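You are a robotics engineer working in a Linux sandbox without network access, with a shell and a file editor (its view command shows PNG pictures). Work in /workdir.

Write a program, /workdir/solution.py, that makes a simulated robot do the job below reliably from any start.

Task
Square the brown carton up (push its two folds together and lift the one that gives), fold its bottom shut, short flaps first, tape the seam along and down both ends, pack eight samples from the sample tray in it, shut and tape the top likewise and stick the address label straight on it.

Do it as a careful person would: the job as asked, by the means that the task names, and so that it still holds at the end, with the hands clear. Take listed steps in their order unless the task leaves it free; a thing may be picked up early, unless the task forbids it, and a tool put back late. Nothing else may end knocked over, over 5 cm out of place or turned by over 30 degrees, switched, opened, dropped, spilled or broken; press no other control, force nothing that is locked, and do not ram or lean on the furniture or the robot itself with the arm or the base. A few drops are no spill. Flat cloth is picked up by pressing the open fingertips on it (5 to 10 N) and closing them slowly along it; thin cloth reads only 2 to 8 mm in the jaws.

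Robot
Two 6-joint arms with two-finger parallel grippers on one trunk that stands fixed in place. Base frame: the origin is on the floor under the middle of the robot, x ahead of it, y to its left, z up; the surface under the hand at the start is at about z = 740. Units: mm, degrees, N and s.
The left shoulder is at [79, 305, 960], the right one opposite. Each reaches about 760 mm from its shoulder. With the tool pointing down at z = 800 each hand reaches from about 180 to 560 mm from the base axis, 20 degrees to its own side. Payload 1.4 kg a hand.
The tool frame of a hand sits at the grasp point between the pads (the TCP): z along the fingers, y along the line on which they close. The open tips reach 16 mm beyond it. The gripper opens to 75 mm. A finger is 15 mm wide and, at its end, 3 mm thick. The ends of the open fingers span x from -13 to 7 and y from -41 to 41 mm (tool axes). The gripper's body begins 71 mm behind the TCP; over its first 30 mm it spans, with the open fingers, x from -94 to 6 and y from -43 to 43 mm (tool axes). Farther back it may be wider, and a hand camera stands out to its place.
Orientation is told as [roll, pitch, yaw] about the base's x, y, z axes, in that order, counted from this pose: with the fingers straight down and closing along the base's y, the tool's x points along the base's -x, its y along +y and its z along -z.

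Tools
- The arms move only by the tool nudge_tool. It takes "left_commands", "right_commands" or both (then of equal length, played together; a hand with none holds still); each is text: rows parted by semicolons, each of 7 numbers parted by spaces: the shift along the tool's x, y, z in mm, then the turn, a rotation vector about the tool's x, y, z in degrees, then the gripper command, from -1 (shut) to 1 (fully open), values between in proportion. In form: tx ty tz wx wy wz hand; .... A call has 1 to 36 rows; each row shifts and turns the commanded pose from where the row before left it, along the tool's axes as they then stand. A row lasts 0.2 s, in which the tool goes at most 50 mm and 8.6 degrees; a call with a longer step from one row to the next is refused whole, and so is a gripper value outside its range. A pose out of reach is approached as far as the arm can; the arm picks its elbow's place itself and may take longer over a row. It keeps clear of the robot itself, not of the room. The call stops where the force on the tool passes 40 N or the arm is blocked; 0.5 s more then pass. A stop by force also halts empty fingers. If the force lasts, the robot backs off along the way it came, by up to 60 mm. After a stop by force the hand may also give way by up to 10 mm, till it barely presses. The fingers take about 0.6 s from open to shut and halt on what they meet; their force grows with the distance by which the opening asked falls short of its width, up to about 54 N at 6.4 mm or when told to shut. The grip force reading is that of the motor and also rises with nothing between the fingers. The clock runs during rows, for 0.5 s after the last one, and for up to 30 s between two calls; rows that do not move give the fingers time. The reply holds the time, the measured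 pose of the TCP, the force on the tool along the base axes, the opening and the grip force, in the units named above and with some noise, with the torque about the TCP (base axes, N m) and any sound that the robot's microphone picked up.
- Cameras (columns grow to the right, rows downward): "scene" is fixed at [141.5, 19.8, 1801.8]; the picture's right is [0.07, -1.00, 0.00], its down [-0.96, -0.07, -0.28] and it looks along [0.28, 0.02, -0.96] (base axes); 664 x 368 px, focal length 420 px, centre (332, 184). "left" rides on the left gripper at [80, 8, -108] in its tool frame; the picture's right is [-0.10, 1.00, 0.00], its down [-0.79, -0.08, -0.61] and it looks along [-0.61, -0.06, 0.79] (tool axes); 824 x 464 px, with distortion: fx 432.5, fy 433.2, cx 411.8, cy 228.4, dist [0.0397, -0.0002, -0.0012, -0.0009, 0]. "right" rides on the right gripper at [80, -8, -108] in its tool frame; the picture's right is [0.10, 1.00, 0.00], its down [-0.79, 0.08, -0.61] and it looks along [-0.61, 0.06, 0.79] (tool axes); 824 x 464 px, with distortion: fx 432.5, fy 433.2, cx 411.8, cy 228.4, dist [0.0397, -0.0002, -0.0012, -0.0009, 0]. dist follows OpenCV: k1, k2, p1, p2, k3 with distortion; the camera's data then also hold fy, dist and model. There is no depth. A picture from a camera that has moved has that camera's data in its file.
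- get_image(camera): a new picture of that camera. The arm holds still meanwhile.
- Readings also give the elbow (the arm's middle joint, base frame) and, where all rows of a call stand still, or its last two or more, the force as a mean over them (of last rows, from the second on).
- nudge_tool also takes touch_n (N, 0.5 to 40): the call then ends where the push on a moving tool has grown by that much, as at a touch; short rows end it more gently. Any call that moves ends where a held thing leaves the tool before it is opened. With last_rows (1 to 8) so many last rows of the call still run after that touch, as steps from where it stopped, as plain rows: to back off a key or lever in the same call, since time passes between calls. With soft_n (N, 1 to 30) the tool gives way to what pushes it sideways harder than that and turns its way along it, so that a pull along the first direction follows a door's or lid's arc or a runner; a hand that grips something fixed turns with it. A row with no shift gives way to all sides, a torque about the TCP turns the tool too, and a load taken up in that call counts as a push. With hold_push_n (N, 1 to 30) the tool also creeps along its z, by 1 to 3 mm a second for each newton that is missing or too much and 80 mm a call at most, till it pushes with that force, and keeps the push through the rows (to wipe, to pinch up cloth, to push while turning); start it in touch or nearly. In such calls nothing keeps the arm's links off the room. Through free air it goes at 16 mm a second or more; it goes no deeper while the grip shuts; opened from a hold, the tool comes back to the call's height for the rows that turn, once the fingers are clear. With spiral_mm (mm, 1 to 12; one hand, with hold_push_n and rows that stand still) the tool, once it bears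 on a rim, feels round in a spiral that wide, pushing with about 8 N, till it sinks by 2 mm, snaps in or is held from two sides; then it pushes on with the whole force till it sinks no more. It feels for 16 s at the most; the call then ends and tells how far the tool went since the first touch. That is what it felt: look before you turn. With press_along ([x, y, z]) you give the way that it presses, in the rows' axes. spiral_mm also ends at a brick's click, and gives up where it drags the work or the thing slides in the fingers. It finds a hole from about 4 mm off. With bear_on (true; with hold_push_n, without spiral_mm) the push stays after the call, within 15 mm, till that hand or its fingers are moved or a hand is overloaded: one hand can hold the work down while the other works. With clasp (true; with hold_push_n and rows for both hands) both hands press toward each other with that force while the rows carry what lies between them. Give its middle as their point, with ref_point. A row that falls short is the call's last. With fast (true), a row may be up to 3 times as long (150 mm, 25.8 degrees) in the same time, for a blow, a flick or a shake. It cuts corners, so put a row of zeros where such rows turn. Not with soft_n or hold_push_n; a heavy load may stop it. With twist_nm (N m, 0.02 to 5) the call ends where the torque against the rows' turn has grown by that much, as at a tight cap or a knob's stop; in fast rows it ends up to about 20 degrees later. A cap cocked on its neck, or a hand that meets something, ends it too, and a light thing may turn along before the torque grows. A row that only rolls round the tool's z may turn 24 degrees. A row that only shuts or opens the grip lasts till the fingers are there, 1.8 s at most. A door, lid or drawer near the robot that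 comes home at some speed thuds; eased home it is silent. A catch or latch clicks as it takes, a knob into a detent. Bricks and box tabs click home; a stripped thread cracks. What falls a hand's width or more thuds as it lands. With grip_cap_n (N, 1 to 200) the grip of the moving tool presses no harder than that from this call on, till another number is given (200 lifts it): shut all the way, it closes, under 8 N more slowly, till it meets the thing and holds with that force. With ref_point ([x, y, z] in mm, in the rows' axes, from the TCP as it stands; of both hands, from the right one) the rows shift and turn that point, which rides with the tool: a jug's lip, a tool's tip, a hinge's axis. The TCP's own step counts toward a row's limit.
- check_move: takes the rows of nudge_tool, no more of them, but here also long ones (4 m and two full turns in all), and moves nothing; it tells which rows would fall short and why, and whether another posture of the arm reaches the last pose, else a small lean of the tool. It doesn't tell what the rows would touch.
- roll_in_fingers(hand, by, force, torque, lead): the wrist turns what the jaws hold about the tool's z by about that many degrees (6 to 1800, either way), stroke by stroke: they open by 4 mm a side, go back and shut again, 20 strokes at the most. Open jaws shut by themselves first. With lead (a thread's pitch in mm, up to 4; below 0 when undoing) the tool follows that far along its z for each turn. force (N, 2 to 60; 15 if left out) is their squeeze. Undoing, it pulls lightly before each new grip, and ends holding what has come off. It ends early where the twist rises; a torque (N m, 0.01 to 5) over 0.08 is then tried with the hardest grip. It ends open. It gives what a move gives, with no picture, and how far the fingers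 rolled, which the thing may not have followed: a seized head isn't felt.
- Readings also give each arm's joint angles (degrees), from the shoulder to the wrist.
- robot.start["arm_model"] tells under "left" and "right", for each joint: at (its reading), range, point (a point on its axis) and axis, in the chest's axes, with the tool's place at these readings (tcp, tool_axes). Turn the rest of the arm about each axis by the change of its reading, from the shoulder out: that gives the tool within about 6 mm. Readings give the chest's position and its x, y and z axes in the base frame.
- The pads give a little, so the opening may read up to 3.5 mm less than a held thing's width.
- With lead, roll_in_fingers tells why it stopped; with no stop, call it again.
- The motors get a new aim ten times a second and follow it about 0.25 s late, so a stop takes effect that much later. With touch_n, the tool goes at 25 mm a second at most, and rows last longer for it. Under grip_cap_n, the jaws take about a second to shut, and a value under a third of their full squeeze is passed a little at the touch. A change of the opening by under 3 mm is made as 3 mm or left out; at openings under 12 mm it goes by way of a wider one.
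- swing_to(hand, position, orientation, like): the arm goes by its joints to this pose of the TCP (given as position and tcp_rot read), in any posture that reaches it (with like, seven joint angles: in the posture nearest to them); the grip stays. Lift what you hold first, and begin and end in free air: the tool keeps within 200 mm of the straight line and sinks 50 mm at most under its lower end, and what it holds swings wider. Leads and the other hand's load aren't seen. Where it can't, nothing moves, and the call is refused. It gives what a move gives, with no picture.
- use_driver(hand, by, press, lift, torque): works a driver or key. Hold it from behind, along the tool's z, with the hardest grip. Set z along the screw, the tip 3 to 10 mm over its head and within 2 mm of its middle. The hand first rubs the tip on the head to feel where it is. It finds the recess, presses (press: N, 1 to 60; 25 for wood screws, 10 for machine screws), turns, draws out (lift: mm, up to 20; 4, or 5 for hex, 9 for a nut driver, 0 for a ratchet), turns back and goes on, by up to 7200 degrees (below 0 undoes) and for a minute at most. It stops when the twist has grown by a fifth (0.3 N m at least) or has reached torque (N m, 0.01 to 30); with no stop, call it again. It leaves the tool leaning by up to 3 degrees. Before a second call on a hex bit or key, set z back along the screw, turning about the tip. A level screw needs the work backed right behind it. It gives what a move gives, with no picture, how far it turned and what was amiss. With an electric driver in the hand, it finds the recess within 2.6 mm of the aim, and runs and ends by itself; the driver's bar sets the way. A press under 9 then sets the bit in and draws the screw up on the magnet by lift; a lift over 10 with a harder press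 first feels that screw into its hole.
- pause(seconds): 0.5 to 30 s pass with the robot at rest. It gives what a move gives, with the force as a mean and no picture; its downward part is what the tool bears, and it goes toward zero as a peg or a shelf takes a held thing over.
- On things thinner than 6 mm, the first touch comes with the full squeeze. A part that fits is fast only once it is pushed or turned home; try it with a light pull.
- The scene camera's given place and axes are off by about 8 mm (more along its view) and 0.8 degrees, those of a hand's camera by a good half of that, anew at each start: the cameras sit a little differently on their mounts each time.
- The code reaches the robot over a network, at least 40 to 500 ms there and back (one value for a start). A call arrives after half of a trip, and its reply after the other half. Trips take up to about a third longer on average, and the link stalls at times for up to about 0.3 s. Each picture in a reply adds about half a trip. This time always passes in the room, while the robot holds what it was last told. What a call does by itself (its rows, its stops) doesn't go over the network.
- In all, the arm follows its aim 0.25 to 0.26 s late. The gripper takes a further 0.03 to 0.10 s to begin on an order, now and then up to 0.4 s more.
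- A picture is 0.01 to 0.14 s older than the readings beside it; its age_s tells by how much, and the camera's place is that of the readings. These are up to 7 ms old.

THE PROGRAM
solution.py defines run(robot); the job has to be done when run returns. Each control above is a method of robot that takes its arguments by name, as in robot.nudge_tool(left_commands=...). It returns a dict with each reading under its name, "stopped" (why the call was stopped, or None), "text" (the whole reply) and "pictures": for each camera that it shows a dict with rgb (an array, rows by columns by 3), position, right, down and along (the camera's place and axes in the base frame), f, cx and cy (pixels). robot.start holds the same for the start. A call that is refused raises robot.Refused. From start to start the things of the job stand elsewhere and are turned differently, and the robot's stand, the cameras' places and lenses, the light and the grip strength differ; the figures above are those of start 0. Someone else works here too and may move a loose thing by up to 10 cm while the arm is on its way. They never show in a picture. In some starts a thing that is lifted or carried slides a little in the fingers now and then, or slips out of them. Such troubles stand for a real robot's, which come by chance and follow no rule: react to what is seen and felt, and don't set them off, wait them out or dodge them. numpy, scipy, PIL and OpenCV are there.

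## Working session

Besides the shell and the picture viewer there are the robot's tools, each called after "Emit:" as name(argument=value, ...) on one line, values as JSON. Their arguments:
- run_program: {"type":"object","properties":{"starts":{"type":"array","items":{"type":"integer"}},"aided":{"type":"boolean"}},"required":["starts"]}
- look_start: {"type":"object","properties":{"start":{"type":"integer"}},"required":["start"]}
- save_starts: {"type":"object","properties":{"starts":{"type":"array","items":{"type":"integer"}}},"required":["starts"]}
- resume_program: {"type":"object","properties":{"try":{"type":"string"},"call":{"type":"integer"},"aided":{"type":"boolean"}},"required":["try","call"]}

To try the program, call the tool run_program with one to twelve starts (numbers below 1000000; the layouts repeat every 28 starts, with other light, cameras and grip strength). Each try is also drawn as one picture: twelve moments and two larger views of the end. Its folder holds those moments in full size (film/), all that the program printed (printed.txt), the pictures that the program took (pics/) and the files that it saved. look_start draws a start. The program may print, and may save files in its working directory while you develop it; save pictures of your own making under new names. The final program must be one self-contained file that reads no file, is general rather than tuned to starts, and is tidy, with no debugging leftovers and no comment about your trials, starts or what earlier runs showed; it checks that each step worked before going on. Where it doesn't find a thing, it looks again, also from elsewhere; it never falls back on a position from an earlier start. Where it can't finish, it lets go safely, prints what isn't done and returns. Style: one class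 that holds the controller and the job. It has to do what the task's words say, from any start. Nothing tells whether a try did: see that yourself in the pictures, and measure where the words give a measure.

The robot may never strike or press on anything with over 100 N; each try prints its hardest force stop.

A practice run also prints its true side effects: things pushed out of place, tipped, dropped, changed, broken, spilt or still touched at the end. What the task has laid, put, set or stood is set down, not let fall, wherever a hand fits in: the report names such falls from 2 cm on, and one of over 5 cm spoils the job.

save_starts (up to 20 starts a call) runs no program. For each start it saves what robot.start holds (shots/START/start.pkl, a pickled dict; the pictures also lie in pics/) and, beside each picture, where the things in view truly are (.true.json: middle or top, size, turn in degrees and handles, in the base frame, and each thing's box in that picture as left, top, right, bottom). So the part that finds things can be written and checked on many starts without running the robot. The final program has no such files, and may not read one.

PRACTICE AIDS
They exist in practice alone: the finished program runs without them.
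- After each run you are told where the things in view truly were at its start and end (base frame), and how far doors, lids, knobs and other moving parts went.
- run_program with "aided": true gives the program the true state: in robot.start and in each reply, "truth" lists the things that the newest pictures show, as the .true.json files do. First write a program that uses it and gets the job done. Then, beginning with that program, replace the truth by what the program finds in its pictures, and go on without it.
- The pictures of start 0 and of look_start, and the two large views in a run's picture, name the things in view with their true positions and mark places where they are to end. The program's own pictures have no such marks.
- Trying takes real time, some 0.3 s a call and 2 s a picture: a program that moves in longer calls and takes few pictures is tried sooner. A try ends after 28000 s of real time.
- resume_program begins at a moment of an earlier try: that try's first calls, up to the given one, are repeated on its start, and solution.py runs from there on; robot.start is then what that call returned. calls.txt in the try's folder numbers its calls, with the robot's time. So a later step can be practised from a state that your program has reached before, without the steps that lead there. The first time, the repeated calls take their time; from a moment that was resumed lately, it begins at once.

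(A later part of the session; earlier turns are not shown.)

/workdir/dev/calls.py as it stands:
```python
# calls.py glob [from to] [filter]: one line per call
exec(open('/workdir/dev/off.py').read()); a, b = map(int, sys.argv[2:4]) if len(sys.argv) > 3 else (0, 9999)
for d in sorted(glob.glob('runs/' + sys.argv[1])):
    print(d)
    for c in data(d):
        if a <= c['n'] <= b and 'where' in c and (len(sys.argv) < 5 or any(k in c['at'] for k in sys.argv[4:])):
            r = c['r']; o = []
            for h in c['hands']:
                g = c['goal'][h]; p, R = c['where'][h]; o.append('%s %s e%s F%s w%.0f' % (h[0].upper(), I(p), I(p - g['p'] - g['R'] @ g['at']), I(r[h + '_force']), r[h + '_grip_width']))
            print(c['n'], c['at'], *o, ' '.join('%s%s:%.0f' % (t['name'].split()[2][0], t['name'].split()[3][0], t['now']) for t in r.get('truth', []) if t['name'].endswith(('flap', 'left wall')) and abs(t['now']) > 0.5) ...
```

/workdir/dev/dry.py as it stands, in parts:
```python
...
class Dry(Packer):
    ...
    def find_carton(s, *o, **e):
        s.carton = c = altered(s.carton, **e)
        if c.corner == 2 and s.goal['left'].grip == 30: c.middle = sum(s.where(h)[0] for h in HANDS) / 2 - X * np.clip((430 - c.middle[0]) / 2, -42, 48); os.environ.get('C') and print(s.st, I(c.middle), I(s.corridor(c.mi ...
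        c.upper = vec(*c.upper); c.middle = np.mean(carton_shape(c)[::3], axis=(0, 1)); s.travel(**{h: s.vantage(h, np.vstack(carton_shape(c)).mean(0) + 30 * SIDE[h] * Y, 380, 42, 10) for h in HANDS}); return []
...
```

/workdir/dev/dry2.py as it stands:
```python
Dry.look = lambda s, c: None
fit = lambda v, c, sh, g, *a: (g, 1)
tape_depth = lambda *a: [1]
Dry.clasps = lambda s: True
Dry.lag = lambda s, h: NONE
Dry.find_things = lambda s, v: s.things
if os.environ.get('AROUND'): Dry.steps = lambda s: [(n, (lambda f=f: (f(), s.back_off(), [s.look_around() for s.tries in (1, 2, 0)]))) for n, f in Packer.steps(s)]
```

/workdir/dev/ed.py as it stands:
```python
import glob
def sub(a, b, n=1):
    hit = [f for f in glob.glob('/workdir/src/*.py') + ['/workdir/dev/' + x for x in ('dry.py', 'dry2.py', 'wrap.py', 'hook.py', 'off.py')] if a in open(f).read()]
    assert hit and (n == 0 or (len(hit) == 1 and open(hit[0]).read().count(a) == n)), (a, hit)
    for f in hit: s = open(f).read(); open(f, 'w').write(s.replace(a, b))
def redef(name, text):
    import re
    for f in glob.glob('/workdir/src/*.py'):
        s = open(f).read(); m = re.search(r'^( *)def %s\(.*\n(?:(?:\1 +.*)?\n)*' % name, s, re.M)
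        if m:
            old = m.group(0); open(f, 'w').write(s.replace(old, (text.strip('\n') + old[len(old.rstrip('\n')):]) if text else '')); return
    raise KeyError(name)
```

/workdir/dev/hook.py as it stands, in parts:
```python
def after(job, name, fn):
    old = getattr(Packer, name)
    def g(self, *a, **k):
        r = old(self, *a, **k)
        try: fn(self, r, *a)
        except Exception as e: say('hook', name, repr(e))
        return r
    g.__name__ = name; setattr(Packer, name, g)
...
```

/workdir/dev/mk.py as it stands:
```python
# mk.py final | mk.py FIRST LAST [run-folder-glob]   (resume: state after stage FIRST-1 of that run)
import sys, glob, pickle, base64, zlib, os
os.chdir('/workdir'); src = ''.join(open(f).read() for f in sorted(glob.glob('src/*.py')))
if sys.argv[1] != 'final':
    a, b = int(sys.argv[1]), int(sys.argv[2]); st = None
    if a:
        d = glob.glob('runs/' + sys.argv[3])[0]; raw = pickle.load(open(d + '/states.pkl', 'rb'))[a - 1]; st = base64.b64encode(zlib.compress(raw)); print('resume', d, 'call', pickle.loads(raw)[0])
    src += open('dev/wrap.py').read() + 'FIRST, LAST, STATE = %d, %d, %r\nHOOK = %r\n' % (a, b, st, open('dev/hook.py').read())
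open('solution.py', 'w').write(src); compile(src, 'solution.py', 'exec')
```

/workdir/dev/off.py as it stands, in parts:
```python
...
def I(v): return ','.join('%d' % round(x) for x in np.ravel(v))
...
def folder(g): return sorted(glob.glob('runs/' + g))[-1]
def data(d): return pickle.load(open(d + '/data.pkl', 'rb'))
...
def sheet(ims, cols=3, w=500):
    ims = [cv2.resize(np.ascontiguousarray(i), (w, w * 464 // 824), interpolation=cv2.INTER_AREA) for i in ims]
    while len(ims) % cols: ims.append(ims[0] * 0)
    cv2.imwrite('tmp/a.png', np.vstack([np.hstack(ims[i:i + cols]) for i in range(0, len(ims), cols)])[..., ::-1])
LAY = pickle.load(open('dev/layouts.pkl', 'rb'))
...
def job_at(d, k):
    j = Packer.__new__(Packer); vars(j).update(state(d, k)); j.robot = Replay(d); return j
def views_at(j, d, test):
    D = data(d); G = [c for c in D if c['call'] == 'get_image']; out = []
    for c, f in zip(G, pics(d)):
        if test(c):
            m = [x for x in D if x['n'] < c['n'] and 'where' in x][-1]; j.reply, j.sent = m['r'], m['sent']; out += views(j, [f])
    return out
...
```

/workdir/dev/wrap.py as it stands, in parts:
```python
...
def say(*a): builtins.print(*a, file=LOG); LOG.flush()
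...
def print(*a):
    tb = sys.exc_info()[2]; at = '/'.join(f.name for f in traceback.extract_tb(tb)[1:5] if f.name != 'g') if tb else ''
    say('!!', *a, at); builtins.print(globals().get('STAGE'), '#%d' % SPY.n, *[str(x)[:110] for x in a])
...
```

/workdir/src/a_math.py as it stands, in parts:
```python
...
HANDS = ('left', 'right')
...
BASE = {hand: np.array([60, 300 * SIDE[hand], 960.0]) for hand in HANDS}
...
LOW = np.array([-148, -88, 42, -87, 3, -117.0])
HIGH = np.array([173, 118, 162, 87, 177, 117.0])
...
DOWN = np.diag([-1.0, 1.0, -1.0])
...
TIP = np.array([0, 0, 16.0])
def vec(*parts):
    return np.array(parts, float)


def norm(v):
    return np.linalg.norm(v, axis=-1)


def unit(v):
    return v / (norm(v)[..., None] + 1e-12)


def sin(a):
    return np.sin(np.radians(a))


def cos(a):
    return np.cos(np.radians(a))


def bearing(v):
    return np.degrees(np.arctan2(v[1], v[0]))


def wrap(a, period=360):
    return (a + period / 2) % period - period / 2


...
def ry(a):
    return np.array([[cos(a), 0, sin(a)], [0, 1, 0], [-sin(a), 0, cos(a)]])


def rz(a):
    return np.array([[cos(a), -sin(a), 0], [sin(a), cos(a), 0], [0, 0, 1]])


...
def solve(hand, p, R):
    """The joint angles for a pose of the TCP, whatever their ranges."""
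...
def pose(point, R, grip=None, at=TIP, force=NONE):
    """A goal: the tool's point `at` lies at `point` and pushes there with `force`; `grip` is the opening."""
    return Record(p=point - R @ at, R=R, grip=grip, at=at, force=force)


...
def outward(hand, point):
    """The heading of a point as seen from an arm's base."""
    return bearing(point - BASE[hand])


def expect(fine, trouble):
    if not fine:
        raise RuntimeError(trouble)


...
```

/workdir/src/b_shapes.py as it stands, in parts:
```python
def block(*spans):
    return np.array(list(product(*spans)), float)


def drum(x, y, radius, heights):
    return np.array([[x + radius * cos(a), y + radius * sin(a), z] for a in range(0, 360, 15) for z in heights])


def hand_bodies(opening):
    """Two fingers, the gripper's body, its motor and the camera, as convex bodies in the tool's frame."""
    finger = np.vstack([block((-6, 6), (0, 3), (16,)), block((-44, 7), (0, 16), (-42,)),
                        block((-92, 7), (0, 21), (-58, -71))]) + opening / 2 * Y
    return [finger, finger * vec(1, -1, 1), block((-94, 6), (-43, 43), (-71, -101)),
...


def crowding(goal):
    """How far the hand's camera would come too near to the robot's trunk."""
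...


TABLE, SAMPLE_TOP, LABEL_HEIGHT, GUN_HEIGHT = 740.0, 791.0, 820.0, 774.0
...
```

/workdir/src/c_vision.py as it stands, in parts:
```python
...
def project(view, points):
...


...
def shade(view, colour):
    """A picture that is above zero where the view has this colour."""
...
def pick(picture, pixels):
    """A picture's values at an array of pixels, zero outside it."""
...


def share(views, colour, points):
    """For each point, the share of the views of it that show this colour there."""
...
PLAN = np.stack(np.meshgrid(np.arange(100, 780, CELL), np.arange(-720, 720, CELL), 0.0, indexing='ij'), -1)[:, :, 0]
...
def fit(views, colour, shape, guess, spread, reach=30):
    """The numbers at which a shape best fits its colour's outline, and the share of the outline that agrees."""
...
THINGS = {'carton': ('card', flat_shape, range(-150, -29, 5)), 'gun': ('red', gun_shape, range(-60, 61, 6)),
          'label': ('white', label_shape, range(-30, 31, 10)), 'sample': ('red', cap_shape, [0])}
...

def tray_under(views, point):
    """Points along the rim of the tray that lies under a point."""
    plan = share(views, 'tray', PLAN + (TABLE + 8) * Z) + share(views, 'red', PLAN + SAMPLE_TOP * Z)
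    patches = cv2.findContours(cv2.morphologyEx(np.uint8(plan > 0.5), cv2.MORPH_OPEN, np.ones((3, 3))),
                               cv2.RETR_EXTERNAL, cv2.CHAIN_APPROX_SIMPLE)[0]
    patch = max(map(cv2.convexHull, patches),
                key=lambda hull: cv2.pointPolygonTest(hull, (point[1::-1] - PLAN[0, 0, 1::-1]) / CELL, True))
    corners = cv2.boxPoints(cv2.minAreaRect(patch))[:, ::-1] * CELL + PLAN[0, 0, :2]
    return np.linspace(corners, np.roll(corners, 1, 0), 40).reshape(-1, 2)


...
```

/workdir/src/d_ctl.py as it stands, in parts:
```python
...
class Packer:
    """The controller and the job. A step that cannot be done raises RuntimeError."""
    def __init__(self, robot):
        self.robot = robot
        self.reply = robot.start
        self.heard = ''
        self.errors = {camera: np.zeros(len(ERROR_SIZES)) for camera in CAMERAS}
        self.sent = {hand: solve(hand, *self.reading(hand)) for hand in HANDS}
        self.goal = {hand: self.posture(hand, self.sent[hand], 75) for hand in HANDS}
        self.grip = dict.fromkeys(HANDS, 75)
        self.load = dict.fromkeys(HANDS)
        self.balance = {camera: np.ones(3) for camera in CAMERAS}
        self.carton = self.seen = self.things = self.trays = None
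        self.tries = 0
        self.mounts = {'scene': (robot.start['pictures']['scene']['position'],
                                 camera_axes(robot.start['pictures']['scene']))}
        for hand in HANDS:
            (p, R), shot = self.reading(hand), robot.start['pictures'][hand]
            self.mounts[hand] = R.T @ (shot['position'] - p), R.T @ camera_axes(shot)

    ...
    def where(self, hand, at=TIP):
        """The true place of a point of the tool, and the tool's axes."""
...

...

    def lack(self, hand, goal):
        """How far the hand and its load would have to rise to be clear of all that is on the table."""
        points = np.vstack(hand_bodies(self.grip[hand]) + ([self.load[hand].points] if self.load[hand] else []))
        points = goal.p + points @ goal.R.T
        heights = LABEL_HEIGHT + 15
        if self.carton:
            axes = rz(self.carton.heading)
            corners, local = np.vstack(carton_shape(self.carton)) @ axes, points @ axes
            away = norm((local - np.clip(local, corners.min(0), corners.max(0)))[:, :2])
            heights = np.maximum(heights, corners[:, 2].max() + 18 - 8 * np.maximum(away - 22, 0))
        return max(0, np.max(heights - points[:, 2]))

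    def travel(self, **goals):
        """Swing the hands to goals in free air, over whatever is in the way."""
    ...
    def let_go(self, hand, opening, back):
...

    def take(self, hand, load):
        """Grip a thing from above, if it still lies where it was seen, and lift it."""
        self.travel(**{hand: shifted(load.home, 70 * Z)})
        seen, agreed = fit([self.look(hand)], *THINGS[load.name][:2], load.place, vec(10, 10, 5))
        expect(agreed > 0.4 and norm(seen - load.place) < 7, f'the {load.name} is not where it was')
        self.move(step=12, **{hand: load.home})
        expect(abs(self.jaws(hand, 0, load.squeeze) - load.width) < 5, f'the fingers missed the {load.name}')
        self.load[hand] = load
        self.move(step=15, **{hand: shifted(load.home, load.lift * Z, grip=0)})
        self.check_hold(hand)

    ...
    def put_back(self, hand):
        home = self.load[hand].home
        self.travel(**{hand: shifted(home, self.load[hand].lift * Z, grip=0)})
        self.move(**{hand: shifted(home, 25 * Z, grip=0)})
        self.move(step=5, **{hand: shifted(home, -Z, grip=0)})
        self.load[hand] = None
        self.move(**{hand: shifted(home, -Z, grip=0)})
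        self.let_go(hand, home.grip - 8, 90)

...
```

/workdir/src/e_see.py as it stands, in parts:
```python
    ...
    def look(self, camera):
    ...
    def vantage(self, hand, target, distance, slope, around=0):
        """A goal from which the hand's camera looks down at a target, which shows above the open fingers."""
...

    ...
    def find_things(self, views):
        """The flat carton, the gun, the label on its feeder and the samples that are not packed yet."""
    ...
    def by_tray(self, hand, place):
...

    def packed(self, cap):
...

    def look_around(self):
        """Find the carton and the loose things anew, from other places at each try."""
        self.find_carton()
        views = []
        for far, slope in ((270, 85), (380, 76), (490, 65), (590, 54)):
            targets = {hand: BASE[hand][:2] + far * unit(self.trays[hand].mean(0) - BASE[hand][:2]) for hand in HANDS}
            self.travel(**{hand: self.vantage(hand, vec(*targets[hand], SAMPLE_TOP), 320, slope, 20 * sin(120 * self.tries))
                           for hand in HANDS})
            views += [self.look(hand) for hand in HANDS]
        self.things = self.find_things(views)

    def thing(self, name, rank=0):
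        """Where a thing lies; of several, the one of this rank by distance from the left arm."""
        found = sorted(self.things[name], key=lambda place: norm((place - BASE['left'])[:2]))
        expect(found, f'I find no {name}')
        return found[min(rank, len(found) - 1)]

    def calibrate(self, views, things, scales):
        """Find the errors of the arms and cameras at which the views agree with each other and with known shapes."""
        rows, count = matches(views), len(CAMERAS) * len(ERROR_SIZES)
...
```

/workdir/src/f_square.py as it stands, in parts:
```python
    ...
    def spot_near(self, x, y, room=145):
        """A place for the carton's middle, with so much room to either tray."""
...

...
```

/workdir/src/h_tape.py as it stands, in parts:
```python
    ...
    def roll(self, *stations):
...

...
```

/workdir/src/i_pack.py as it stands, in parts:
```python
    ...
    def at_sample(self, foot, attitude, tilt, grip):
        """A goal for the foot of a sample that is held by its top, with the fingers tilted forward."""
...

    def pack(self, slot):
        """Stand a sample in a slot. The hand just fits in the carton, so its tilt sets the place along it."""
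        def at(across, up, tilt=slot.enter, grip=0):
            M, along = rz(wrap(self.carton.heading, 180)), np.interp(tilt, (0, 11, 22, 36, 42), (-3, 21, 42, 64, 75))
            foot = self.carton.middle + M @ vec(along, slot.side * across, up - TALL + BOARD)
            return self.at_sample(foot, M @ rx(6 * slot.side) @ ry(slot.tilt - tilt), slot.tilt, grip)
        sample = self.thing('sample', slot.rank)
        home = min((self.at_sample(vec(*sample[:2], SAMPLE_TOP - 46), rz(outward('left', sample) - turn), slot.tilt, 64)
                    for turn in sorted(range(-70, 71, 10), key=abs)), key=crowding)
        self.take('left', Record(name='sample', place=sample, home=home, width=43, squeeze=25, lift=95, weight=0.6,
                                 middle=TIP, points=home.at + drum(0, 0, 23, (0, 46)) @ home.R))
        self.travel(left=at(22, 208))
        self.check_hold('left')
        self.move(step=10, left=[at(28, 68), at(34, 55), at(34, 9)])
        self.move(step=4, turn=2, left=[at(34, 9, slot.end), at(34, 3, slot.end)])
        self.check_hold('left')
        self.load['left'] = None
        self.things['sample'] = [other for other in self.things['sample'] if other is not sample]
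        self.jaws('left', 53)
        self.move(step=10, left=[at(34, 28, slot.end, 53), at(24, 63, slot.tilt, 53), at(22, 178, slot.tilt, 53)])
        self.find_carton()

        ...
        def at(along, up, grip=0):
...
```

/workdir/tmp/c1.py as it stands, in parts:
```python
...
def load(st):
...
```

```bash
cd /workdir && ls runs/085_start37 runs/085_start37/film; cat runs/085_start37/printed.txt | tail -20; python dev/calls.py 085_start37 317 324 | cut -c1-260
```

```text
runs/085_start37:
calls.txt
data.pkl
film
film.png
log.txt
pics
printed.txt
solution.py
states.pkl

runs/085_start37/film:
00_0s.png
01_54s.png
02_92s.png
03_183s.png
04_294s.png
05_425s.png
06_585s.png
07_721s.png
08_825s.png
09_953s.png
10_1047s.png
11_1123s.png
17 #321 Mishap: stopped in row 7 (left hand): the held thing left the tool; the commanded pose is now the measured one
19 #370 Mishap: I find no sample
19 #391 Mishap: I find no sample
19 #412 Mishap: I find no sample
19 #412 FAIL #412 RuntimeError('a step failed time and again') [('attempt', 1249)]
runs/085_start37
317 take:647 L 439,441,847 e-3,-1,2 F-2,0,0 w66 ft:1 lt:1 bt:1 
319 take:650 L 437,441,749 e-1,0,4 F0,0,1 w66 ft:1 lt:1 bt:1 
320 take:651 L 437,441,748 e-1,0,3 F1,0,0 w44 ft:1 lt:1 bt:1 
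321 take:653 L 440,441,841 e1,0,1 F0,0,-1 w31 ft:1 lt:1 bt:1 stopped in row 7 (left hand): the held thing left the tool; the commanded pose i
322 back_off:674 L 442,443,871 e0,0,0 F0,0,0 w39 R 270,-160,986 e2,2,1 F-1,0,-1 w75 ft:1 lt:1 bt:1 
323 park:636 L 348,304,980 e1,-1,-1 F1,0,0 w39 ft:1 lt:1 bt:1 lw:90 
324 anchor:558 L 348,304,980 e1,-1,-1 F1,0,1 w39 ft:1 lt:1 bt:1 lw:90 
```

```bash
cd /workdir && cat > tmp/s.py <<'E'
exec(open('/workdir/dev/off.py').read())
d = folder('085_start37'); j = job_at(d, 18)
V = views_at(j, d, lambda c: c['n'] > 370 and c['at'].startswith('look_around') and c['cam'] == 'left')
sheet([v.rgb for v in V], 3, 560)
D = data(d)
for c in D:
    if c['n'] in (332, 335, 338, 341, 384):
        print(c['n'], [t for t in c['r'].get('truth', []) if t['name'] == 'sample' and t['centre'][1] > 200 or 'tray' in t['name']])
E
python tmp/s.py | cut -c1-900
```

```text
332 [{'name': 'sample', 'centre': [405.0, 463.0, 767.0], 'size': [45.0, 45.0, 46.0], 'yaw': 35.0, 'tilt': 86, 'foot_top_z': [733.0, 800.0]}, {'name': 'sample', 'centre': [414.0, 363.0, 768.0], 'size': [45.0, 45.0, 46.0], 'yaw': 58.0, 'tilt': 0, 'foot_top_z': [745.0, 791.0]}, {'name': 'sample', 'centre': [343.0, 394.0, 768.0], 'size': [45.0, 45.0, 46.0], 'yaw': 72.0, 'tilt': 0, 'foot_top_z': [745.0, 791.0]}, {'name': 'tape gun tray', 'centre': [430.0, -341.0, 746.0], 'size': [290.0, 340.0, 12.0], 'yaw': -90.0, 'tilt': 0, 'foot_top_z': [740.0, 752.0]}]
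335 [{'name': 'sample', 'centre': [405.0, 463.0, 767.0], 'size': [45.0, 45.0, 46.0], 'yaw': 35.0, 'tilt': 86, 'foot_top_z': [733.0, 800.0]}, {'name': 'sample', 'centre': [414.0, 363.0, 768.0], 'size': [45.0, 45.0, 46.0], 'yaw': 58.0, 'tilt': 0, 'foot_top_z': [745.0, 791.0]}, {'name': 'sample tray', 'centre': [467.0, 387.0, 746.0], 'size': [190.0, 330.0, 12.0], 'yaw': 67.0, 'tilt': 0, 'foot_top_z': [740.0, 752.0]}, {'name': 'tape gun tray', 'centre': [430.0, -341.0, 746.0], 'size': [290.0, 340.0, 12.0], 'yaw': -90.0, 'tilt': 0, 'foot_top_z': [740.0, 752.0]}]
338 [{'name': 'sample', 'centre': [405.0, 463.0, 767.0], 'size': [45.0, 45.0, 46.0], 'yaw': 35.0, 'tilt': 86, 'foot_top_z': [733.0, 800.0]}, {'name': 'sample', 'centre': [414.0, 363.0, 768.0], 'size': [45.0, 45.0, 46.0], 'yaw': 58.0, 'tilt': 0, 'foot_top_z': [745.0, 791.0]}, {'name': 'sample tray', 'centre': [467.0, 387.0, 746.0], 'size': [190.0, 330.0, 12.0], 'yaw': 67.0, 'tilt': 0, 'foot_top_z': [740.0, 752.0]}, {'name': 'tape gun tray', 'centre': [430.0, -341.0, 746.0], 'size': [290.0, 340.0, 12.0], 'yaw': -90.0, 'tilt': 0, 'foot_top_z': [740.0, 752.0]}]
341 [{'name': 'sample', 'centre': [405.0, 463.0, 767.0], 'size': [45.0, 45.0, 46.0], 'yaw': 35.0, 'tilt': 86, 'foot_top_z': [733.0, 800.0]}, {'name': 'sample', 'centre': [414.0, 363.0, 768.0], 'size': [45.0, 45.0, 46.0], 'yaw': 58.0, 'tilt': 0, 'foot_top_z': [745.0, 791.0]}, {'name': 'sample tray', 'centre': [467.0, 387.0, 746.0], 'size': [190.0, 330.0, 12.0], 'yaw': 67.0, 'tilt': 0, 'foot_top_z': [740.0, 752.0]}, {'name': 'tape gun tray', 'centre': [430.0, -341.0, 746.0], 'size': [290.0, 340.0, 12.0], 'yaw': -90.0, 'tilt': 0, 'foot_top_z': [740.0, 752.0]}]
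384 [{'name': 'sample', 'centre': [405.0, 463.0, 767.0], 'size': [45.0, 45.0, 46.0], 'yaw': 35.0, 'tilt': 86, 'foot_top_z': [733.0, 800.0]}, {'name': 'sample tray', 'centre': [467.0, 387.0, 746.0], 'size': [190.0, 330.0, 12.0], 'yaw': 67.0, 'tilt': 0, 'foot_top_z': [740.0, 752.0]}]
```

View /workdir/tmp/a.png

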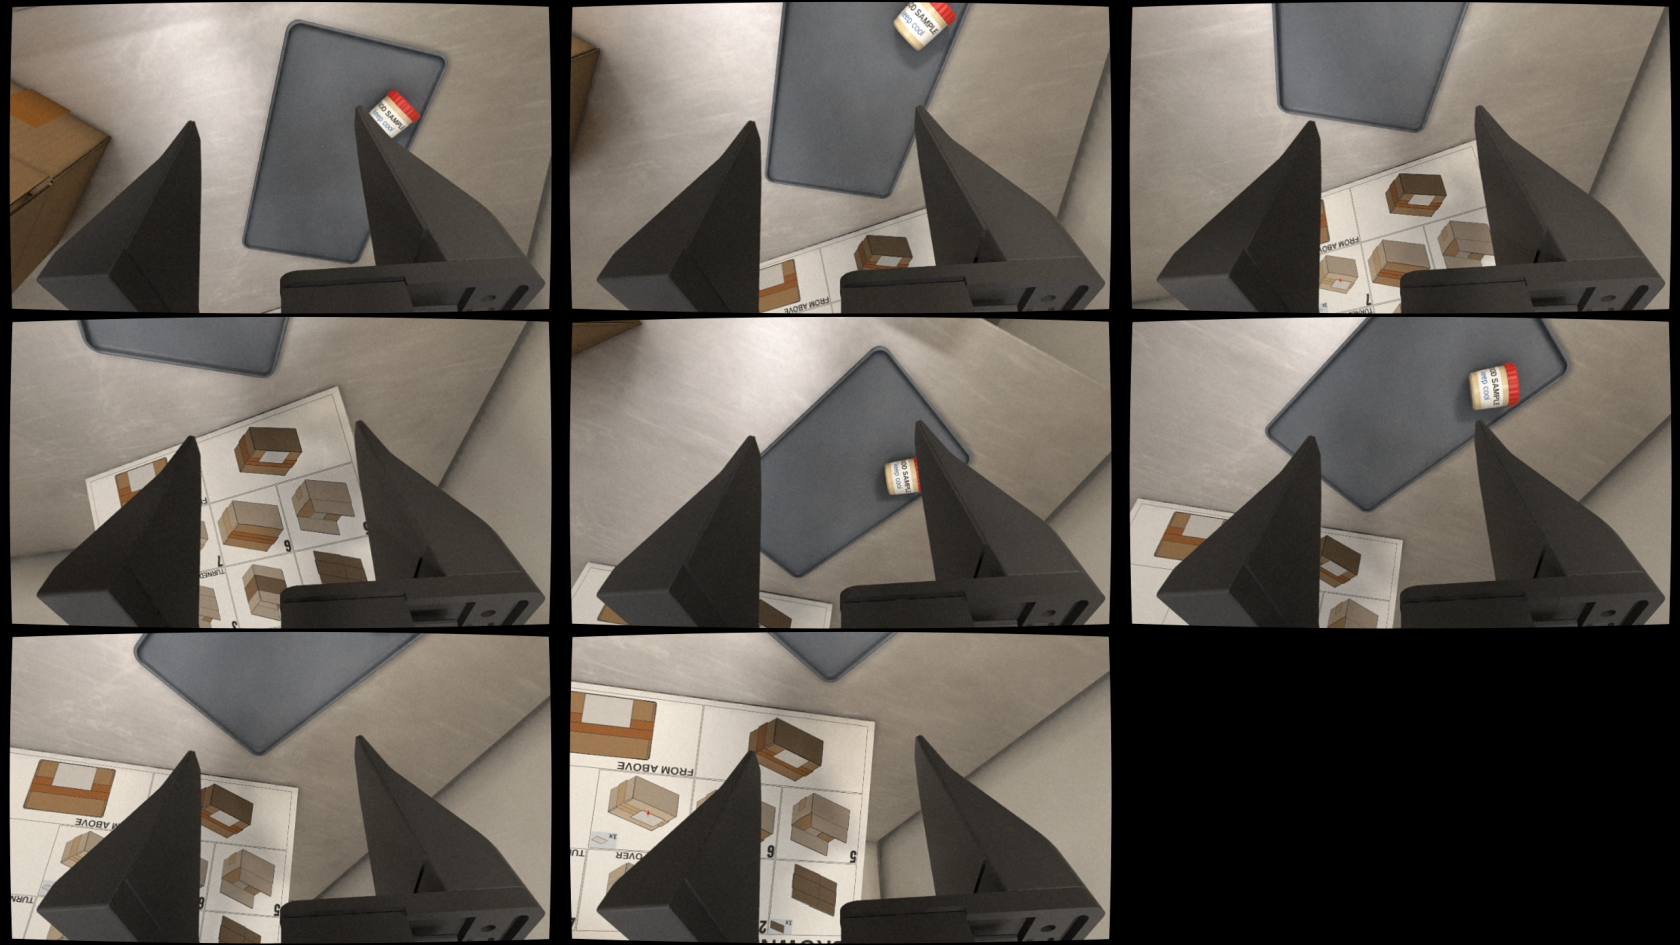

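```bash
cd /workdir && cat > tmp/e.py <<'E'
exec(open('/workdir/dev/ed.py').read())
sub("tape_depth = lambda *a: [1]", "tape_depth = lambda *a: 1.0")
redef('look_around', '''
    def look_around(self):
        """Find the carton and the loose things anew, from other places at each try."""
        def over_tray(hand, t):
            rim = self.trays[hand] - BASE[hand][:2]
            far = np.interp(t, (0, 1), (norm(rim).min(), norm(rim).max()))
            return self.vantage(hand, vec(*BASE[hand][:2] + far * unit(rim.mean(0)), SAMPLE_TOP), 320,
                                np.interp(far, (270, 590), (85, 54)), 20 * sin(120 * self.tries))
        self.find_carton()
        views = []
        for t in (0.05, 0.25, 0.45, 0.65):
            self.travel(**{hand: over_tray(hand, t) for hand in HANDS})
            views += [self.look(hand) for hand in HANDS]
        self.things = self.find_things(views)
        level = PLAN + (SAMPLE_TOP - 15) * Z
        self.fallen = spot_fallen(views, [
            point for point in level[share(views, 'red', level) > 0.3] if self.by_tray('left', point)
            and not self.packed(point) and all(norm((point - cap)[:2]) > 40 for cap in self.things['sample'])])
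''')
sub("self.carton = self.seen = self.things = self.trays = None", "self.carton = self.seen = self.things = self.fallen = self.trays = None")
sub('''def tray_under(views, point):''', '''def likeness(views, middles, attitude):
    """How well the views agree with a sample in this attitude at each of these places."""
    side, ends = drum(0, 0, 22, range(-20, 23, 6)), drum(0, 0, 16, (-23, 23))
    skin, normals, score = np.vstack([side, ends]), np.vstack([side * (1, 1, 0), 2 * ends * Z]), 0
    for view in views:
        pixels = project(view, middles[:, None] + skin @ attitude.T)
        facing = np.maximum(unit(view.centre - middles) @ attitude @ normals.T, 0) * pick(view.free, pixels)
        red, white, tray = (pick(shade(view, colour) > 0, pixels) for colour in ('red', 'white', 'tray'))
        score += (facing * np.where(skin[:, 2] > 13, 4 * red - 2, white / 2 - tray - red)).sum(1)
    return score


def spot_fallen(views, reds):
    """The sample, not on its foot, that best explains some red points which belong to nothing else."""
    if len(reds) < 4:
        return None
    x, y, _ = max(reds, key=lambda point: np.sum(norm(reds - point) < 20))
    middles = vec(x, y, 0) + block(range(-39, 40, 3), range(-39, 40, 3), (SAMPLE_TOP - 23,))
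    attitudes = [rz(heading) @ ry(90) for heading in range(0, 360, 10)] + [ry(180)]
    scores = np.array([likeness(views, middles, attitude) for attitude in attitudes])
    return Record(middle=middles[scores.max(0).argmax()], attitude=attitudes[scores.max(1).argmax()])


def tray_under(views, point):''')
E
python tmp/e.py && cat > tmp/s.py <<'E'
exec(open('/workdir/dev/off.py').read())
d = folder('085_start37'); ims = []
for k, a, b in ((16, 321, 343), (18, 370, 391), (18, 391, 413)):
    j = job_at(d, k); self = j
    V = views_at(j, d, lambda c: a < c['n'] <= b and c['at'].startswith('look_around'))
    t = time.time(); self.things = self.find_things(V)
    level = PLAN + (SAMPLE_TOP - 15) * Z
    reds = [point for point in level[share(V, 'red', level) > 0.3] if self.by_tray('left', point) and not self.packed(point) and all(norm((point - cap)[:2]) > 40 for cap in self.things['sample'])]
    f = spot_fallen(V, reds)
    print(len(V), self.things['sample'], len(reds), f and (f.middle, bearing(f.attitude[:, 2]), f.attitude[2, 2]), time.time() - t)
    for v in V[0:4:2]:
        im = v.rgb.copy()
        for b in (drum(0, 0, 22.5, (13.5, 23)), drum(0, 0, 22, (-23, 13))):
            cv2.polylines(im, [cv2.convexHull(np.int32(project(v, f.middle + b @ f.attitude.T) * 8))], True, (0, 255, 0), 1, cv2.LINE_AA, 3)
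        ims.append(im[:232, 300:712])
sheet(ims, 3, 500)
E
python tmp/s.py
```

```text
8 [array([404.7, 365.2,  -0. ]), array([333.7, 396.5,  -0. ])] 36 (array([396., 464., 768.]), np.float64(130.0), np.float64(6.123233995736766e-17)) 6.089615106582642
8 [] 36 (array([396., 464., 768.]), np.float64(130.0), np.float64(6.123233995736766e-17)) 4.701145887374878
8 [] 32 (array([395., 462., 768.]), np.float64(130.0), np.float64(6.123233995736766e-17)) 5.147369146347046
```

View /workdir/tmp/a.png

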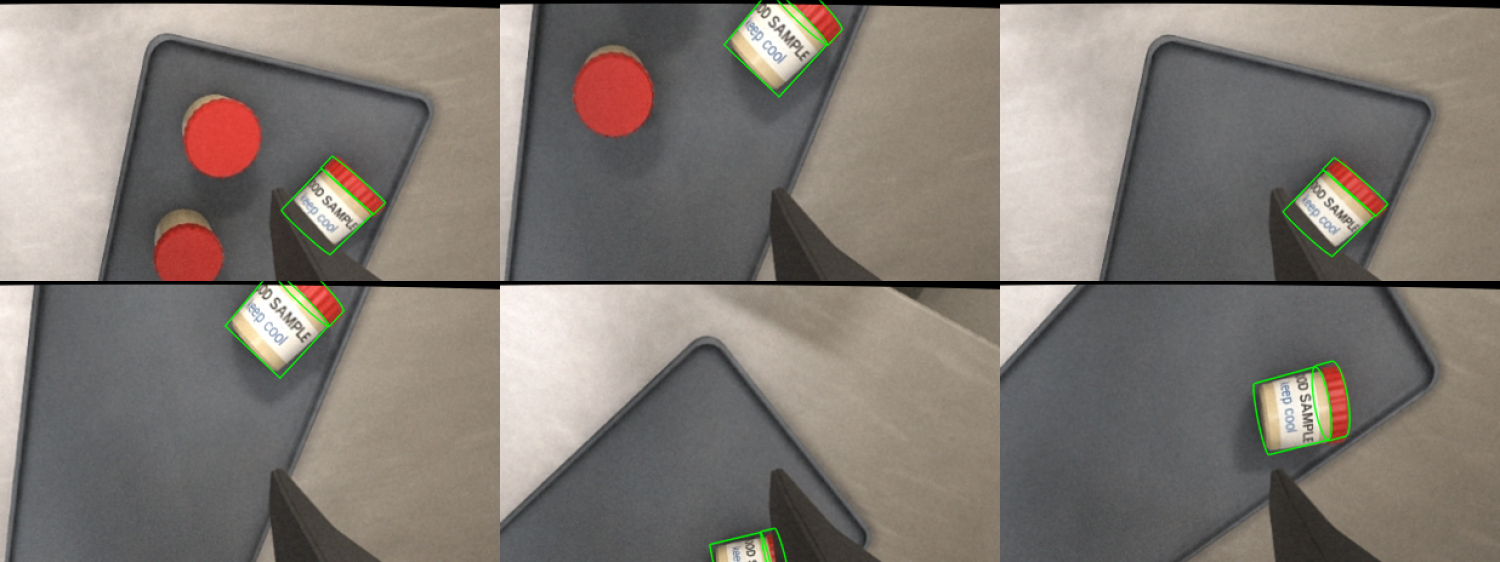

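```bash
cd /workdir && cat > tmp/e.py <<'E'
exec(open('/workdir/dev/ed.py').read())
sub("def lack(self, hand, goal):", "def lack(self, hand, goal, heights=LABEL_HEIGHT + 15):")
sub("        heights = LABEL_HEIGHT + 15\n", "")
sub("self.let_go(hand, home.grip - 8, 90)", "self.let_go(hand, home.grip - 8, 45)")
sub("""        seen, agreed = fit([self.look(hand)], *THINGS[load.name][:2], load.place, vec(10, 10, 5))
        expect(agreed > 0.4 and norm(seen - load.place) < 7, f'the {load.name} is not where it was')
""", """        if load.name in THINGS:
            seen, agreed = fit([self.look(hand)], *THINGS[load.name][:2], load.place, vec(10, 10, 5))
            expect(agreed > 0.4 and norm(seen - load.place) < 7, f'the {load.name} is not where it was')
""")
sub('''    def pack(self, slot):''', '''    def strain(self, goal):
        """How far a goal of the left hand lies beyond its joints' ranges or its tray, or too near to anything."""
        q, beyond = solve('left', goal.p, goal.R), goal.p[1] - self.trays['left'][:, 1].max()
        return (max(0, *(LOW + 3 - q), *(q - HIGH + 3)) + crowding(goal) + self.lack('left', goal, TABLE + 14)
                + max(0, *(beyond + np.vstack(hand_bodies(goal.grip)) @ goal.R[1])))

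    def ways_up(self):
        """Ways to grip the fallen sample and set it down: best on its foot, else with its cap toward the arm."""
        rim, fallen = self.trays['left'], self.fallen
        for tilt in np.outer((-1, 1), (40, 50, 58, 66, 74, 90, 110, 130, 140)).flat:
            start = min((pose(fallen.middle, fallen.attitude @ rz(spin) @ ry(tilt) @ DOWN, 68, 8 * Z)
                         for spin in range(0, 360, 10)), key=self.strain)
            effort = self.strain(start)
            for spot, heading, rest in product(0.6 * rim.mean(0) + 0.4 * rim[::40], range(-120, 151, 15),
                                               (-90, -20, 0, 20, 90)):
                middle = vec(*spot, SAMPLE_TOP - 45 + 23 * (cos(rest) + abs(sin(rest))))
                end = pose(middle, rz(heading) @ ry(rest + tilt) @ DOWN, 68, 8 * Z)
                cap = rz(heading - outward('left', middle)) @ ry(rest) @ Z
                yield effort + self.strain(end) + cap @ (5, 0, -10), start, end

    def stand_up(self):
        _, start, end = min(self.ways_up(), key=lambda way: way[0])
        self.take('left', Record(name='fallen sample', home=start, width=43, squeeze=25, lift=95, weight=0.6,
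                                 middle=TIP, points=start.at + block(*[(-25, 25)] * 3)))
        self.load['left'].home = end
        self.put_back('left')
        self.look_around()

    def take_sample(self, slot):
        """Take a standing sample by its top, with the hand turned to keep clear of the trunk and the other samples."""
        def cramp(goal):
            tips = goal.p + block((0,), (-34, 34), (8,)) @ goal.R.T
            return crowding(goal) + sum(max(0, 36 - norm((tips - other)[:, :2]).min()) for other in others)
        for _ in range(4):
            if self.fallen and not self.things['sample']:
                self.stand_up()
        sample = self.thing('sample', slot.rank)
        self.things['sample'] = [other for other in self.things['sample'] if other is not sample]
        others = self.things['sample'] + ([self.fallen.middle] if self.fallen else [])
        home = min((self.at_sample(vec(*sample[:2], SAMPLE_TOP - 46), rz(outward('left', sample) - turn), slot.tilt, 64)
                    for turn in sorted(range(-70, 71, 10), key=abs)), key=cramp)
        self.take('left', Record(name='sample', place=sample, home=home, width=43, squeeze=25, lift=95, weight=0.6,
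                                 middle=TIP, points=home.at + drum(0, 0, 23, (0, 46)) @ home.R))

    def pack(self, slot):''')
s = open('src/i_pack.py').read()
a = s.index("        sample = self.thing('sample', slot.rank)\n        home"); b = s.index("        self.travel(left=at(22, 208))")
s = s[:a] + "        self.take_sample(slot)\n" + s[b:]
s = s.replace("""        self.load['left'] = None
        self.things['sample'] = [other for other in self.things['sample'] if other is not sample]
""", """        self.load['left'] = None
""")
open('src/i_pack.py', 'w').write(s)
E
python tmp/e.py && cat > dev/up.py <<'E'
# up.py: plan standing up for random fallen poses
exec(open('/workdir/dev/off.py').read())
from multiprocessing import Pool
def one(n):
    rng = np.random.default_rng(n); st = n % 28; l = LAY[st]
    J = np.array([x['centre'] if isinstance(x, dict) else x for x in l['samples']], float)[:, :2]; (cx, cy), (w, h), a = cv2.minAreaRect(np.float32(J))
    r = ((cx, cy), (330, 190) if w > h else (190, 330), a); rim = np.linspace(cv2.boxPoints(r), np.roll(cv2.boxPoints(r), 1, 0), 40).reshape(-1, 2)
    j = Packer.__new__(Packer); L = vec(*l['address label']['centre'][:2]); r2 = ((L[0] - 5, L[1] + 73), (340, 290), 0)
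    j.trays = {'left': rim, 'right': np.linspace(cv2.boxPoints(r2), np.roll(cv2.boxPoints(r2), 1, 0), 40).reshape(-1, 2)}; j.grip = {'left': 75}; j.load = {'left': None}
    j.carton = Record(middle=vec(375, -15, 798), heading=134, corner=90, on='flaps', upper=np.zeros(4), lower=np.full(4, 90.)); j.carton.middle = j.spot_near(375, -15)
    j.fallen = Record(middle=vec(*J[rng.integers(8)] + rng.uniform(-25, 25, 2), 768), attitude=rz(rng.uniform(0, 360)) @ ry(90 if n % 9 else 180)); out = '%d r%d' % (st, norm(j.fallen.middle[:2] - BASE['left'][:2]))
    for k in range(4):
        _, s, e = min(j.ways_up(), key=lambda w: w[0]); A = e.R @ s.R.T @ j.fallen.attitude
        out += ' | cap %s: %.1f %.1f ->%.0f' % ('%d' % wrap(bearing(j.fallen.attitude[:, 2]) - outward('left', j.fallen.middle)) if j.fallen.attitude[2, 2] > -.5 else 'dn', j.strain(s), j.strain(e), np.degrees(np.arccos(min(1, A[2, 2]))))
        if A[2, 2] > .8: break
        j.fallen = Record(middle=e.p + e.R @ e.at, attitude=A)
    return out
t = time.time()
with Pool() as p: print('\n'.join(p.map(one, range(56))))
print(time.time() - t, os.cpu_count())
E
python dev/up.py
```

```text
0 r357 | cap dn: 0.0 0.0 ->90 | cap 122: 0.0 0.0 ->90 | cap -177: 0.0 0.0 ->20
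1 r467 | cap -3: 0.0 0.0 ->90 | cap -117: 0.0 0.0 ->20
2 r252 | cap 36: 0.0 0.0 ->20
3 r522 | cap -173: 0.0 0.0 ->20
4 r260 | cap 13: 0.0 0.0 ->0
5 r425 | cap 57: 0.0 0.0 ->90 | cap -173: 0.0 0.0 ->20
6 r320 | cap 127: 0.0 0.0 ->20
7 r382 | cap 67: 0.0 0.0 ->20
8 r515 | cap -66: 0.0 0.0 ->90 | cap 176: 0.0 0.0 ->20
9 r352 | cap dn: 0.0 0.0 ->90 | cap 121: 0.0 0.0 ->20
10 r360 | cap 29: 0.0 0.0 ->90 | cap 92: 0.0 0.0 ->20
11 r339 | cap -4: 0.0 0.0 ->20
12 r414 | cap 65: 0.0 0.0 ->20
13 r488 | cap 71: 0.0 0.0 ->90 | cap 174: 0.0 0.0 ->20
14 r448 | cap -70: 0.0 0.0 ->20
15 r566 | cap 15: 0.0 0.6 ->90 | cap 99: 0.0 0.0 ->90 | cap 179: 0.0 0.0 ->20
16 r381 | cap 112: 0.0 0.0 ->0
17 r402 | cap 108: 0.0 0.0 ->90 | cap 173: 0.0 0.0 ->20
18 r585 | cap dn: 0.0 0.0 ->90 | cap 116: 0.0 0.0 ->20
19 r391 | cap 2: 0.0 0.0 ->90 | cap 96: 0.0 0.0 ->20
20 r343 | cap -169: 0.0 0.0 ->20
21 r546 | cap 21: 0.0 0.0 ->90 | cap 99: 0.0 0.0 ->90 | cap 155: 0.0 0.0 ->20
22 r305 | cap -109: 0.0 0.0 ->90 | cap 178: 0.0 0.0 ->20
23 r456 | cap 34: 0.0 0.0 ->90 | cap 119: 0.0 0.0 ->20
24 r392 | cap 166: 0.0 0.0 ->20
25 r445 | cap 134: 0.0 0.0 ->20
26 r402 | cap -124: 0.0 0.0 ->20
27 r368 | cap dn: 0.0 0.0 ->90 | cap 151: 0.0 0.0 ->20
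0 r396 | cap 9: 0.0 0.0 ->20
1 r506 | cap 101: 0.0 0.0 ->20
2 r260 | cap -154: 2.6 0.0 ->20
3 r337 | cap 143: 0.0 0.0 ->20
4 r329 | cap 101: 2.2 0.0 ->20
5 r348 | cap 43: 0.0 0.0 ->90 | cap -114: 0.0 0.0 ->20
6 r252 | cap -160: 9.0 0.0 ->20
7 r410 | cap -44: 0.0 0.0 ->20
8 r403 | cap dn: 0.0 0.0 ->90 | cap 101: 0.2 0.0 ->90 | cap 176: 0.0 0.0 ->20
9 r542 | cap -113: 0.0 0.0 ->20
10 r453 | cap -133: 0.0 0.0 ->20
11 r392 | cap 76: 0.0 0.0 ->90 | cap 165: 0.0 0.0 ->20
12 r402 | cap 17: 0.0 0.0 ->20
13 r410 | cap -68: 0.0 0.0 ->20
14 r501 | cap -122: 0.0 0.0 ->20
15 r424 | cap -50: 0.0 0.0 ->20
16 r622 | cap -31: 1.4 0.0 ->90 | cap 95: 0.0 0.0 ->90 | cap 110: 0.0 0.0 ->90 | cap 170: 0.0 0.0 ->0
17 r500 | cap dn: 0.0 0.0 ->90 | cap 143: 0.0 0.0 ->20
18 r381 | cap -141: 0.0 0.0 ->20
19 r535 | cap 22: 0.0 0.0 ->90 | cap 90: 0.0 0.0 ->90 | cap -143: 0.0 0.0 ->20
20 r409 | cap -118: 0.0 0.0 ->20
21 r309 | cap -147: 0.0 0.0 ->20
22 r331 | cap 0: 0.0 0.0 ->20
23 r417 | cap 58: 0.0 0.0 ->20
24 r416 | cap -23: 2.2 0.0 ->20
25 r337 | cap -31: 0.0 0.0 ->20
26 r527 | cap dn: 0.0 0.0 ->90 | cap -114: 0.0 0.0 ->20
27 r439 | cap 73: 0.0 0.0 ->20
247.04683423042297 2
```

```bash
cd /workdir && cat > tmp/e.py <<'E'
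exec(open('/workdir/dev/ed.py').read())
sub("0.4 * rim[::40]", "0.4 * rim[:4]")
sub("+ cap @ (5, 0, -10), start, end", "+ abs(rest) / 9 + 4 * cap[0], start, end")
E
python tmp/e.py; cat >> dev/hook.py <<'E'
vars(job).setdefault('fallen', None)
def la(j, r): say('#%d around' % SPY.n, {k: [I(p) for p in v] for k, v in j.things.items() if v}, j.fallen and (I(j.fallen.middle), I(bearing(j.fallen.attitude[:, 2])), I(j.fallen.attitude[2, 2])), '| T', {(I(t['centre']), t['yaw'], t['tilt']) for c in SPY.data[-12:] for t in c['r'].get('truth', []) if t['name'] == 'sample' and t['centre'][1] > 140})
after(job, 'look_around', la)
E
cp dev/hook.py dev/hook0.py
cat >> dev/hook.py <<'E'
def practise(j, r):
    if vars(SPY).get('busy') or j.fallen: return
    SPY.busy = 1
    for hd in (0, -60, 75):
        slot = Record(tilt=45, rank=0); j.take_sample(slot); load = j.load['left']; mid = vec(*j.trays['left'].mean(0), 771) - 40 * rz(outward('left', load.place)) @ X
        M = rz(outward('left', mid) + hd); load.home = j.at_sample(mid + (6 if hd == 0 else 0) * Z - 23 * M @ ry(66 if hd == 0 else 80) @ Z, M @ ry(66 if hd == 0 else 80), 45, 64)
        j.put_back('left'); j.look_around()
        for _ in range(4):
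            if j.fallen and not j.things['sample']: j.stand_up()
after(job, 'stand_up', practise)
E
python dev/mk.py 19 19 085_start37; cp dev/hook0.py dev/hook.py
```

```text
resume runs/085_start37 call 370
```

Emit:
resume_program(try="085_start37", call=370, aided=true)

```text
start 37: the program ran to its end; ended at 1339 s after 130 calls; force stops 0; side effects: none; picture: runs/086_start37/film.png
truly, at the start (base frame, mm): brown carton middle [408.0, 86.0, 742.0], turned -75.0 degrees; sample middle [519.0, 410.0, 768.0], turned 76.0 degrees; brown carton inside top [360.0, 73.0, 818.0], turned -75.0 degrees; sample middle [486.0, 333.0, 768.0], turned 69.0 degrees; sample middle [414.0, 363.0, 768.0], turned 58.0 degrees; sample middle [343.0, 394.0, 768.0], turned 72.0 degrees; sample middle [376.0, 471.0, 768.0], turned 79.0 degrees; sample middle [558.0, 302.0, 768.0], turned 55.0 degrees; sample middle [448.0, 441.0, 768.0], turned 65.0 degrees; sample middle [591.0, 379.0, 768.0], turned 62.0 degrees; address label middle [435.0, -414.0, 820.0], turned -90.0 degrees; brown carton front bottom flap middle [318.0, 62.0, 742.0], turned to 0.0 degrees (shut 90.0, open 0.0); brown carton left bottom flap middle [312.0, 97.0, 748.0], turned to 0.0 degrees (shut 90.0, open 0.0); brown carton back bottom flap middle [357.0, -83.0, 751.0], turned to 0.0 degrees (shut 90.0, open 0.0); brown carton left wall middle [399.0, 120.0, 748.0], turned to 2.0 degrees (shut 90.0, open 0.0); brown carton back wall middle [448.0, -58.0, 751.0], turned to 178.0 degrees (shut 90.0, open 0.0)
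truly, at the end (base frame, mm): brown carton middle [335.0, -71.0, 797.0], turned 134.0 degrees; sample middle [361.0, 62.0, 770.0], turned -172.0 degrees; brown carton inside top [391.0, -18.0, 748.0], turned 134.0 degrees; sample middle [315.0, 15.0, 770.0], turned -166.0 degrees; sample middle [364.0, 18.0, 770.0], turned -177.0 degrees; sample middle [424.0, -96.0, 770.0], turned 15.0 degrees; sample middle [467.0, -53.0, 770.0], turned 18.0 degrees; sample middle [438.0, 376.0, 767.0], turned 100.0 degrees; sample middle [419.0, -51.0, 770.0], turned 1.0 degrees; sample middle [365.0, -40.0, 767.0], turned 6.0 degrees; address label middle [435.0, -414.0, 820.0], turned -90.0 degrees; sample tray middle [467.0, 387.0, 746.0], turned 67.0 degrees; brown carton left top flap middle [468.0, -99.0, 887.0], turned to 1.2 degrees (shut 90.0, open 0.0); red tape gun middle [435.0, -266.0, 774.0], turned 1.0 degrees; brown carton front top flap middle [336.0, -71.0, 891.0], turned to 0.8 degrees (shut 90.0, open 0.0); brown carton left wall middle [468.0, -99.0, 797.0], turned to 90.3 degrees (shut 90.0, open 0.0)
truly, parts that move: brown carton front bottom flap turns from 90 (shut) to 0 (open) degrees: 0 at the start, -6.5 to 90.3 on the way, 90.1 at the end; brown carton left bottom flap turns from 90 (shut) to 0 (open) degrees: 0 at the start, 0 to 140.1 on the way, 89.8 at the end; brown carton back bottom flap turns from 90 (shut) to 0 (open) degrees: 0 at the start, 0 to 90.3 on the way, 90.1 at the end; brown carton left wall turns from 90 (shut) to 0 (open) degrees: 2 at the start, 2 to 105 on the way, 90.3 at the end; brown carton back wall turns from 90 (shut) to 0 (open) degrees: 178 at the start, 45 to 178 on the way, 89.7 at the end; brown carton left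 top flap turns from 90 (shut) to 0 (open) degrees: 0 at the start, 0 to 2.5 on the way, 1.2 at the end; brown carton front top flap turns from 90 (shut) to 0 (open) degrees: 0 at the start, -0.2 to 8.4 on the way, 0.8 at the end; brown carton back top flap turns from 90 (shut) to 0 (open) degrees: 0 at the start, 0 to 9.1 on the way, 1.1 at the end
19 #370 Mishap: I find no sample
19 #421 Mishap: stopped in row 5 (left hand): the held thing left the tool; the commanded pose is now the measured one
19 #497 Mishap: I find no sample
19 #497 FAIL #497 RuntimeError('a step failed time and again') [('attempt', 1318)]
```

```bash
cd /workdir; grep -v -e jars -e ' carton ' runs/086_start37/log.txt | cut -c1-220; python dev/calls.py 086_start37 390 460 | grep -e take -e put_back -e let_go | cut -c1-150
```

```text
== 19 pack #370 t1045
!! Mishap: I find no sample pack/take_sample/thing/expect
#391 around {'gun': ['420,-266,1'], 'label': ['419,-416,0']} ('397,464,768', '130', '0') | T {('405,463,767', 35.0, 86)}
#417 around {'gun': ['420,-266,1'], 'label': ['419,-416,0']} ('381,379,768', '-170', '0') | T {('390,379,767', 100.0, 86)}
!! Mishap: stopped in row 5 (left hand): the held thing left the tool; the commanded pose is now the measured one pack/take_sample/stand_up
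#442 around {'gun': ['420,-265,1'], 'label': ['419,-415,0']} ('378,379,768', '-170', '0') | T {('387,378,767', 99.0, 86)}
#468 around {'gun': ['420,-265,1'], 'label': ['419,-415,-1'], 'sample': ['386,381,0']} None | T {('395,379,768', 71.0, 0)}
#470 take fit 386,381,0 -2.1,-0.6,-0.1 1.00
#495 around {'gun': ['420,-266,1'], 'label': ['419,-415,0'], 'sample': ['429,377,0']} None | T {('438,376,767', 100.0, 86)}
#497 take fit 429,377,0 -4.8,-1.6,-0.0 0.33
hook stand_up RuntimeError('the sample is not where it was')
!! Mishap: I find no sample pack/take_sample/thing/expect
!! FAIL #497 RuntimeError('a step failed time and again') [('attempt', 1318)] attempt
392 take:669 L 395,465,831 e-1,-1,1 F0,0,1 w70 lt:1 ft:1 lw:90 
393 take:673 L 397,463,770 e0,-1,2 F0,0,1 w70 lt:1 ft:1 lw:90 
394 take:674 L 397,464,769 e0,0,1 F1,0,0 w41 lt:1 ft:1 lw:90 
395 take:676 L 397,463,861 e0,-1,-2 F0,0,-2 w41 lt:1 ft:1 lw:90 
396 put_back:687 L 380,379,858 e1,2,1 F-4,0,-1 w41 lt:1 ft:1 lw:90 
397 put_back:688 L 382,379,797 e0,1,3 F-1,0,0 w41 lt:1 ft:1 lw:90 
398 put_back:689 L 382,379,771 e0,1,3 F0,0,0 w41 lt:1 ft:1 lw:90 
399 put_back:691 L 383,379,769 e1,1,1 F-4,-2,0 w41 lt:1 ft:1 lw:90 
400 let_go:664 L 382,378,768 e-1,0,0 F-1,0,0 w60 lt:1 ft:1 lw:90 
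401 let_go:665 L 397,382,809 e0,0,-1 F-1,0,-2 w60 lt:1 ft:1 lw:90 
418 take:669 L 386,380,834 e0,0,2 F1,0,1 w70 lt:1 ft:1 lw:90 
419 take:673 L 381,378,770 e0,-1,2 F0,1,1 w70 lt:1 ft:1 lw:90 
420 take:674 L 382,379,770 e1,0,2 F0,0,0 w41 lt:1 ft:1 lw:90 
421 take:676 L 377,378,813 e-4,-1,-50 F-1,0,0 w12 lt:1 ft:1 lw:90 stopped in row 5 (left hand): the held thing left the tool; the commanded pose i
443 take:669 L 383,380,832 e0,0,1 F1,0,1 w68 lt:1 ft:1 lw:90 
444 take:673 L 378,378,768 e0,-1,0 F0,0,2 w68 lt:1 ft:1 lw:90 
445 take:674 L 379,379,769 e1,0,1 F0,0,0 w41 lt:1 ft:1 lw:90 
446 take:676 L 378,380,861 e0,1,-2 F-1,0,-3 w41 lt:1 ft:1 lw:90 
447 put_back:687 L 381,377,863 e1,0,0 F-4,-1,-1 w41 lt:1 ft:1 lw:90 
448 put_back:688 L 382,378,802 e0,0,2 F-2,0,0 w41 lt:1 ft:1 lw:90 
449 put_back:689 L 383,379,776 e1,0,1 F-4,-1,1 w41 lt:1 ft:1 lw:90 
450 put_back:691 L 382,378,773 e-1,0,-1 F4,1,0 w41 lt:1 ft:1 lw:90 
451 let_go:664 L 382,378,773 e-1,0,-1 F1,0,0 w60 lt:1 ft:1 lw:90 
452 let_go:665 L 403,383,811 e-1,-1,-3 F-2,-1,-1 w60 lt:1 ft:1 lw:90 
```

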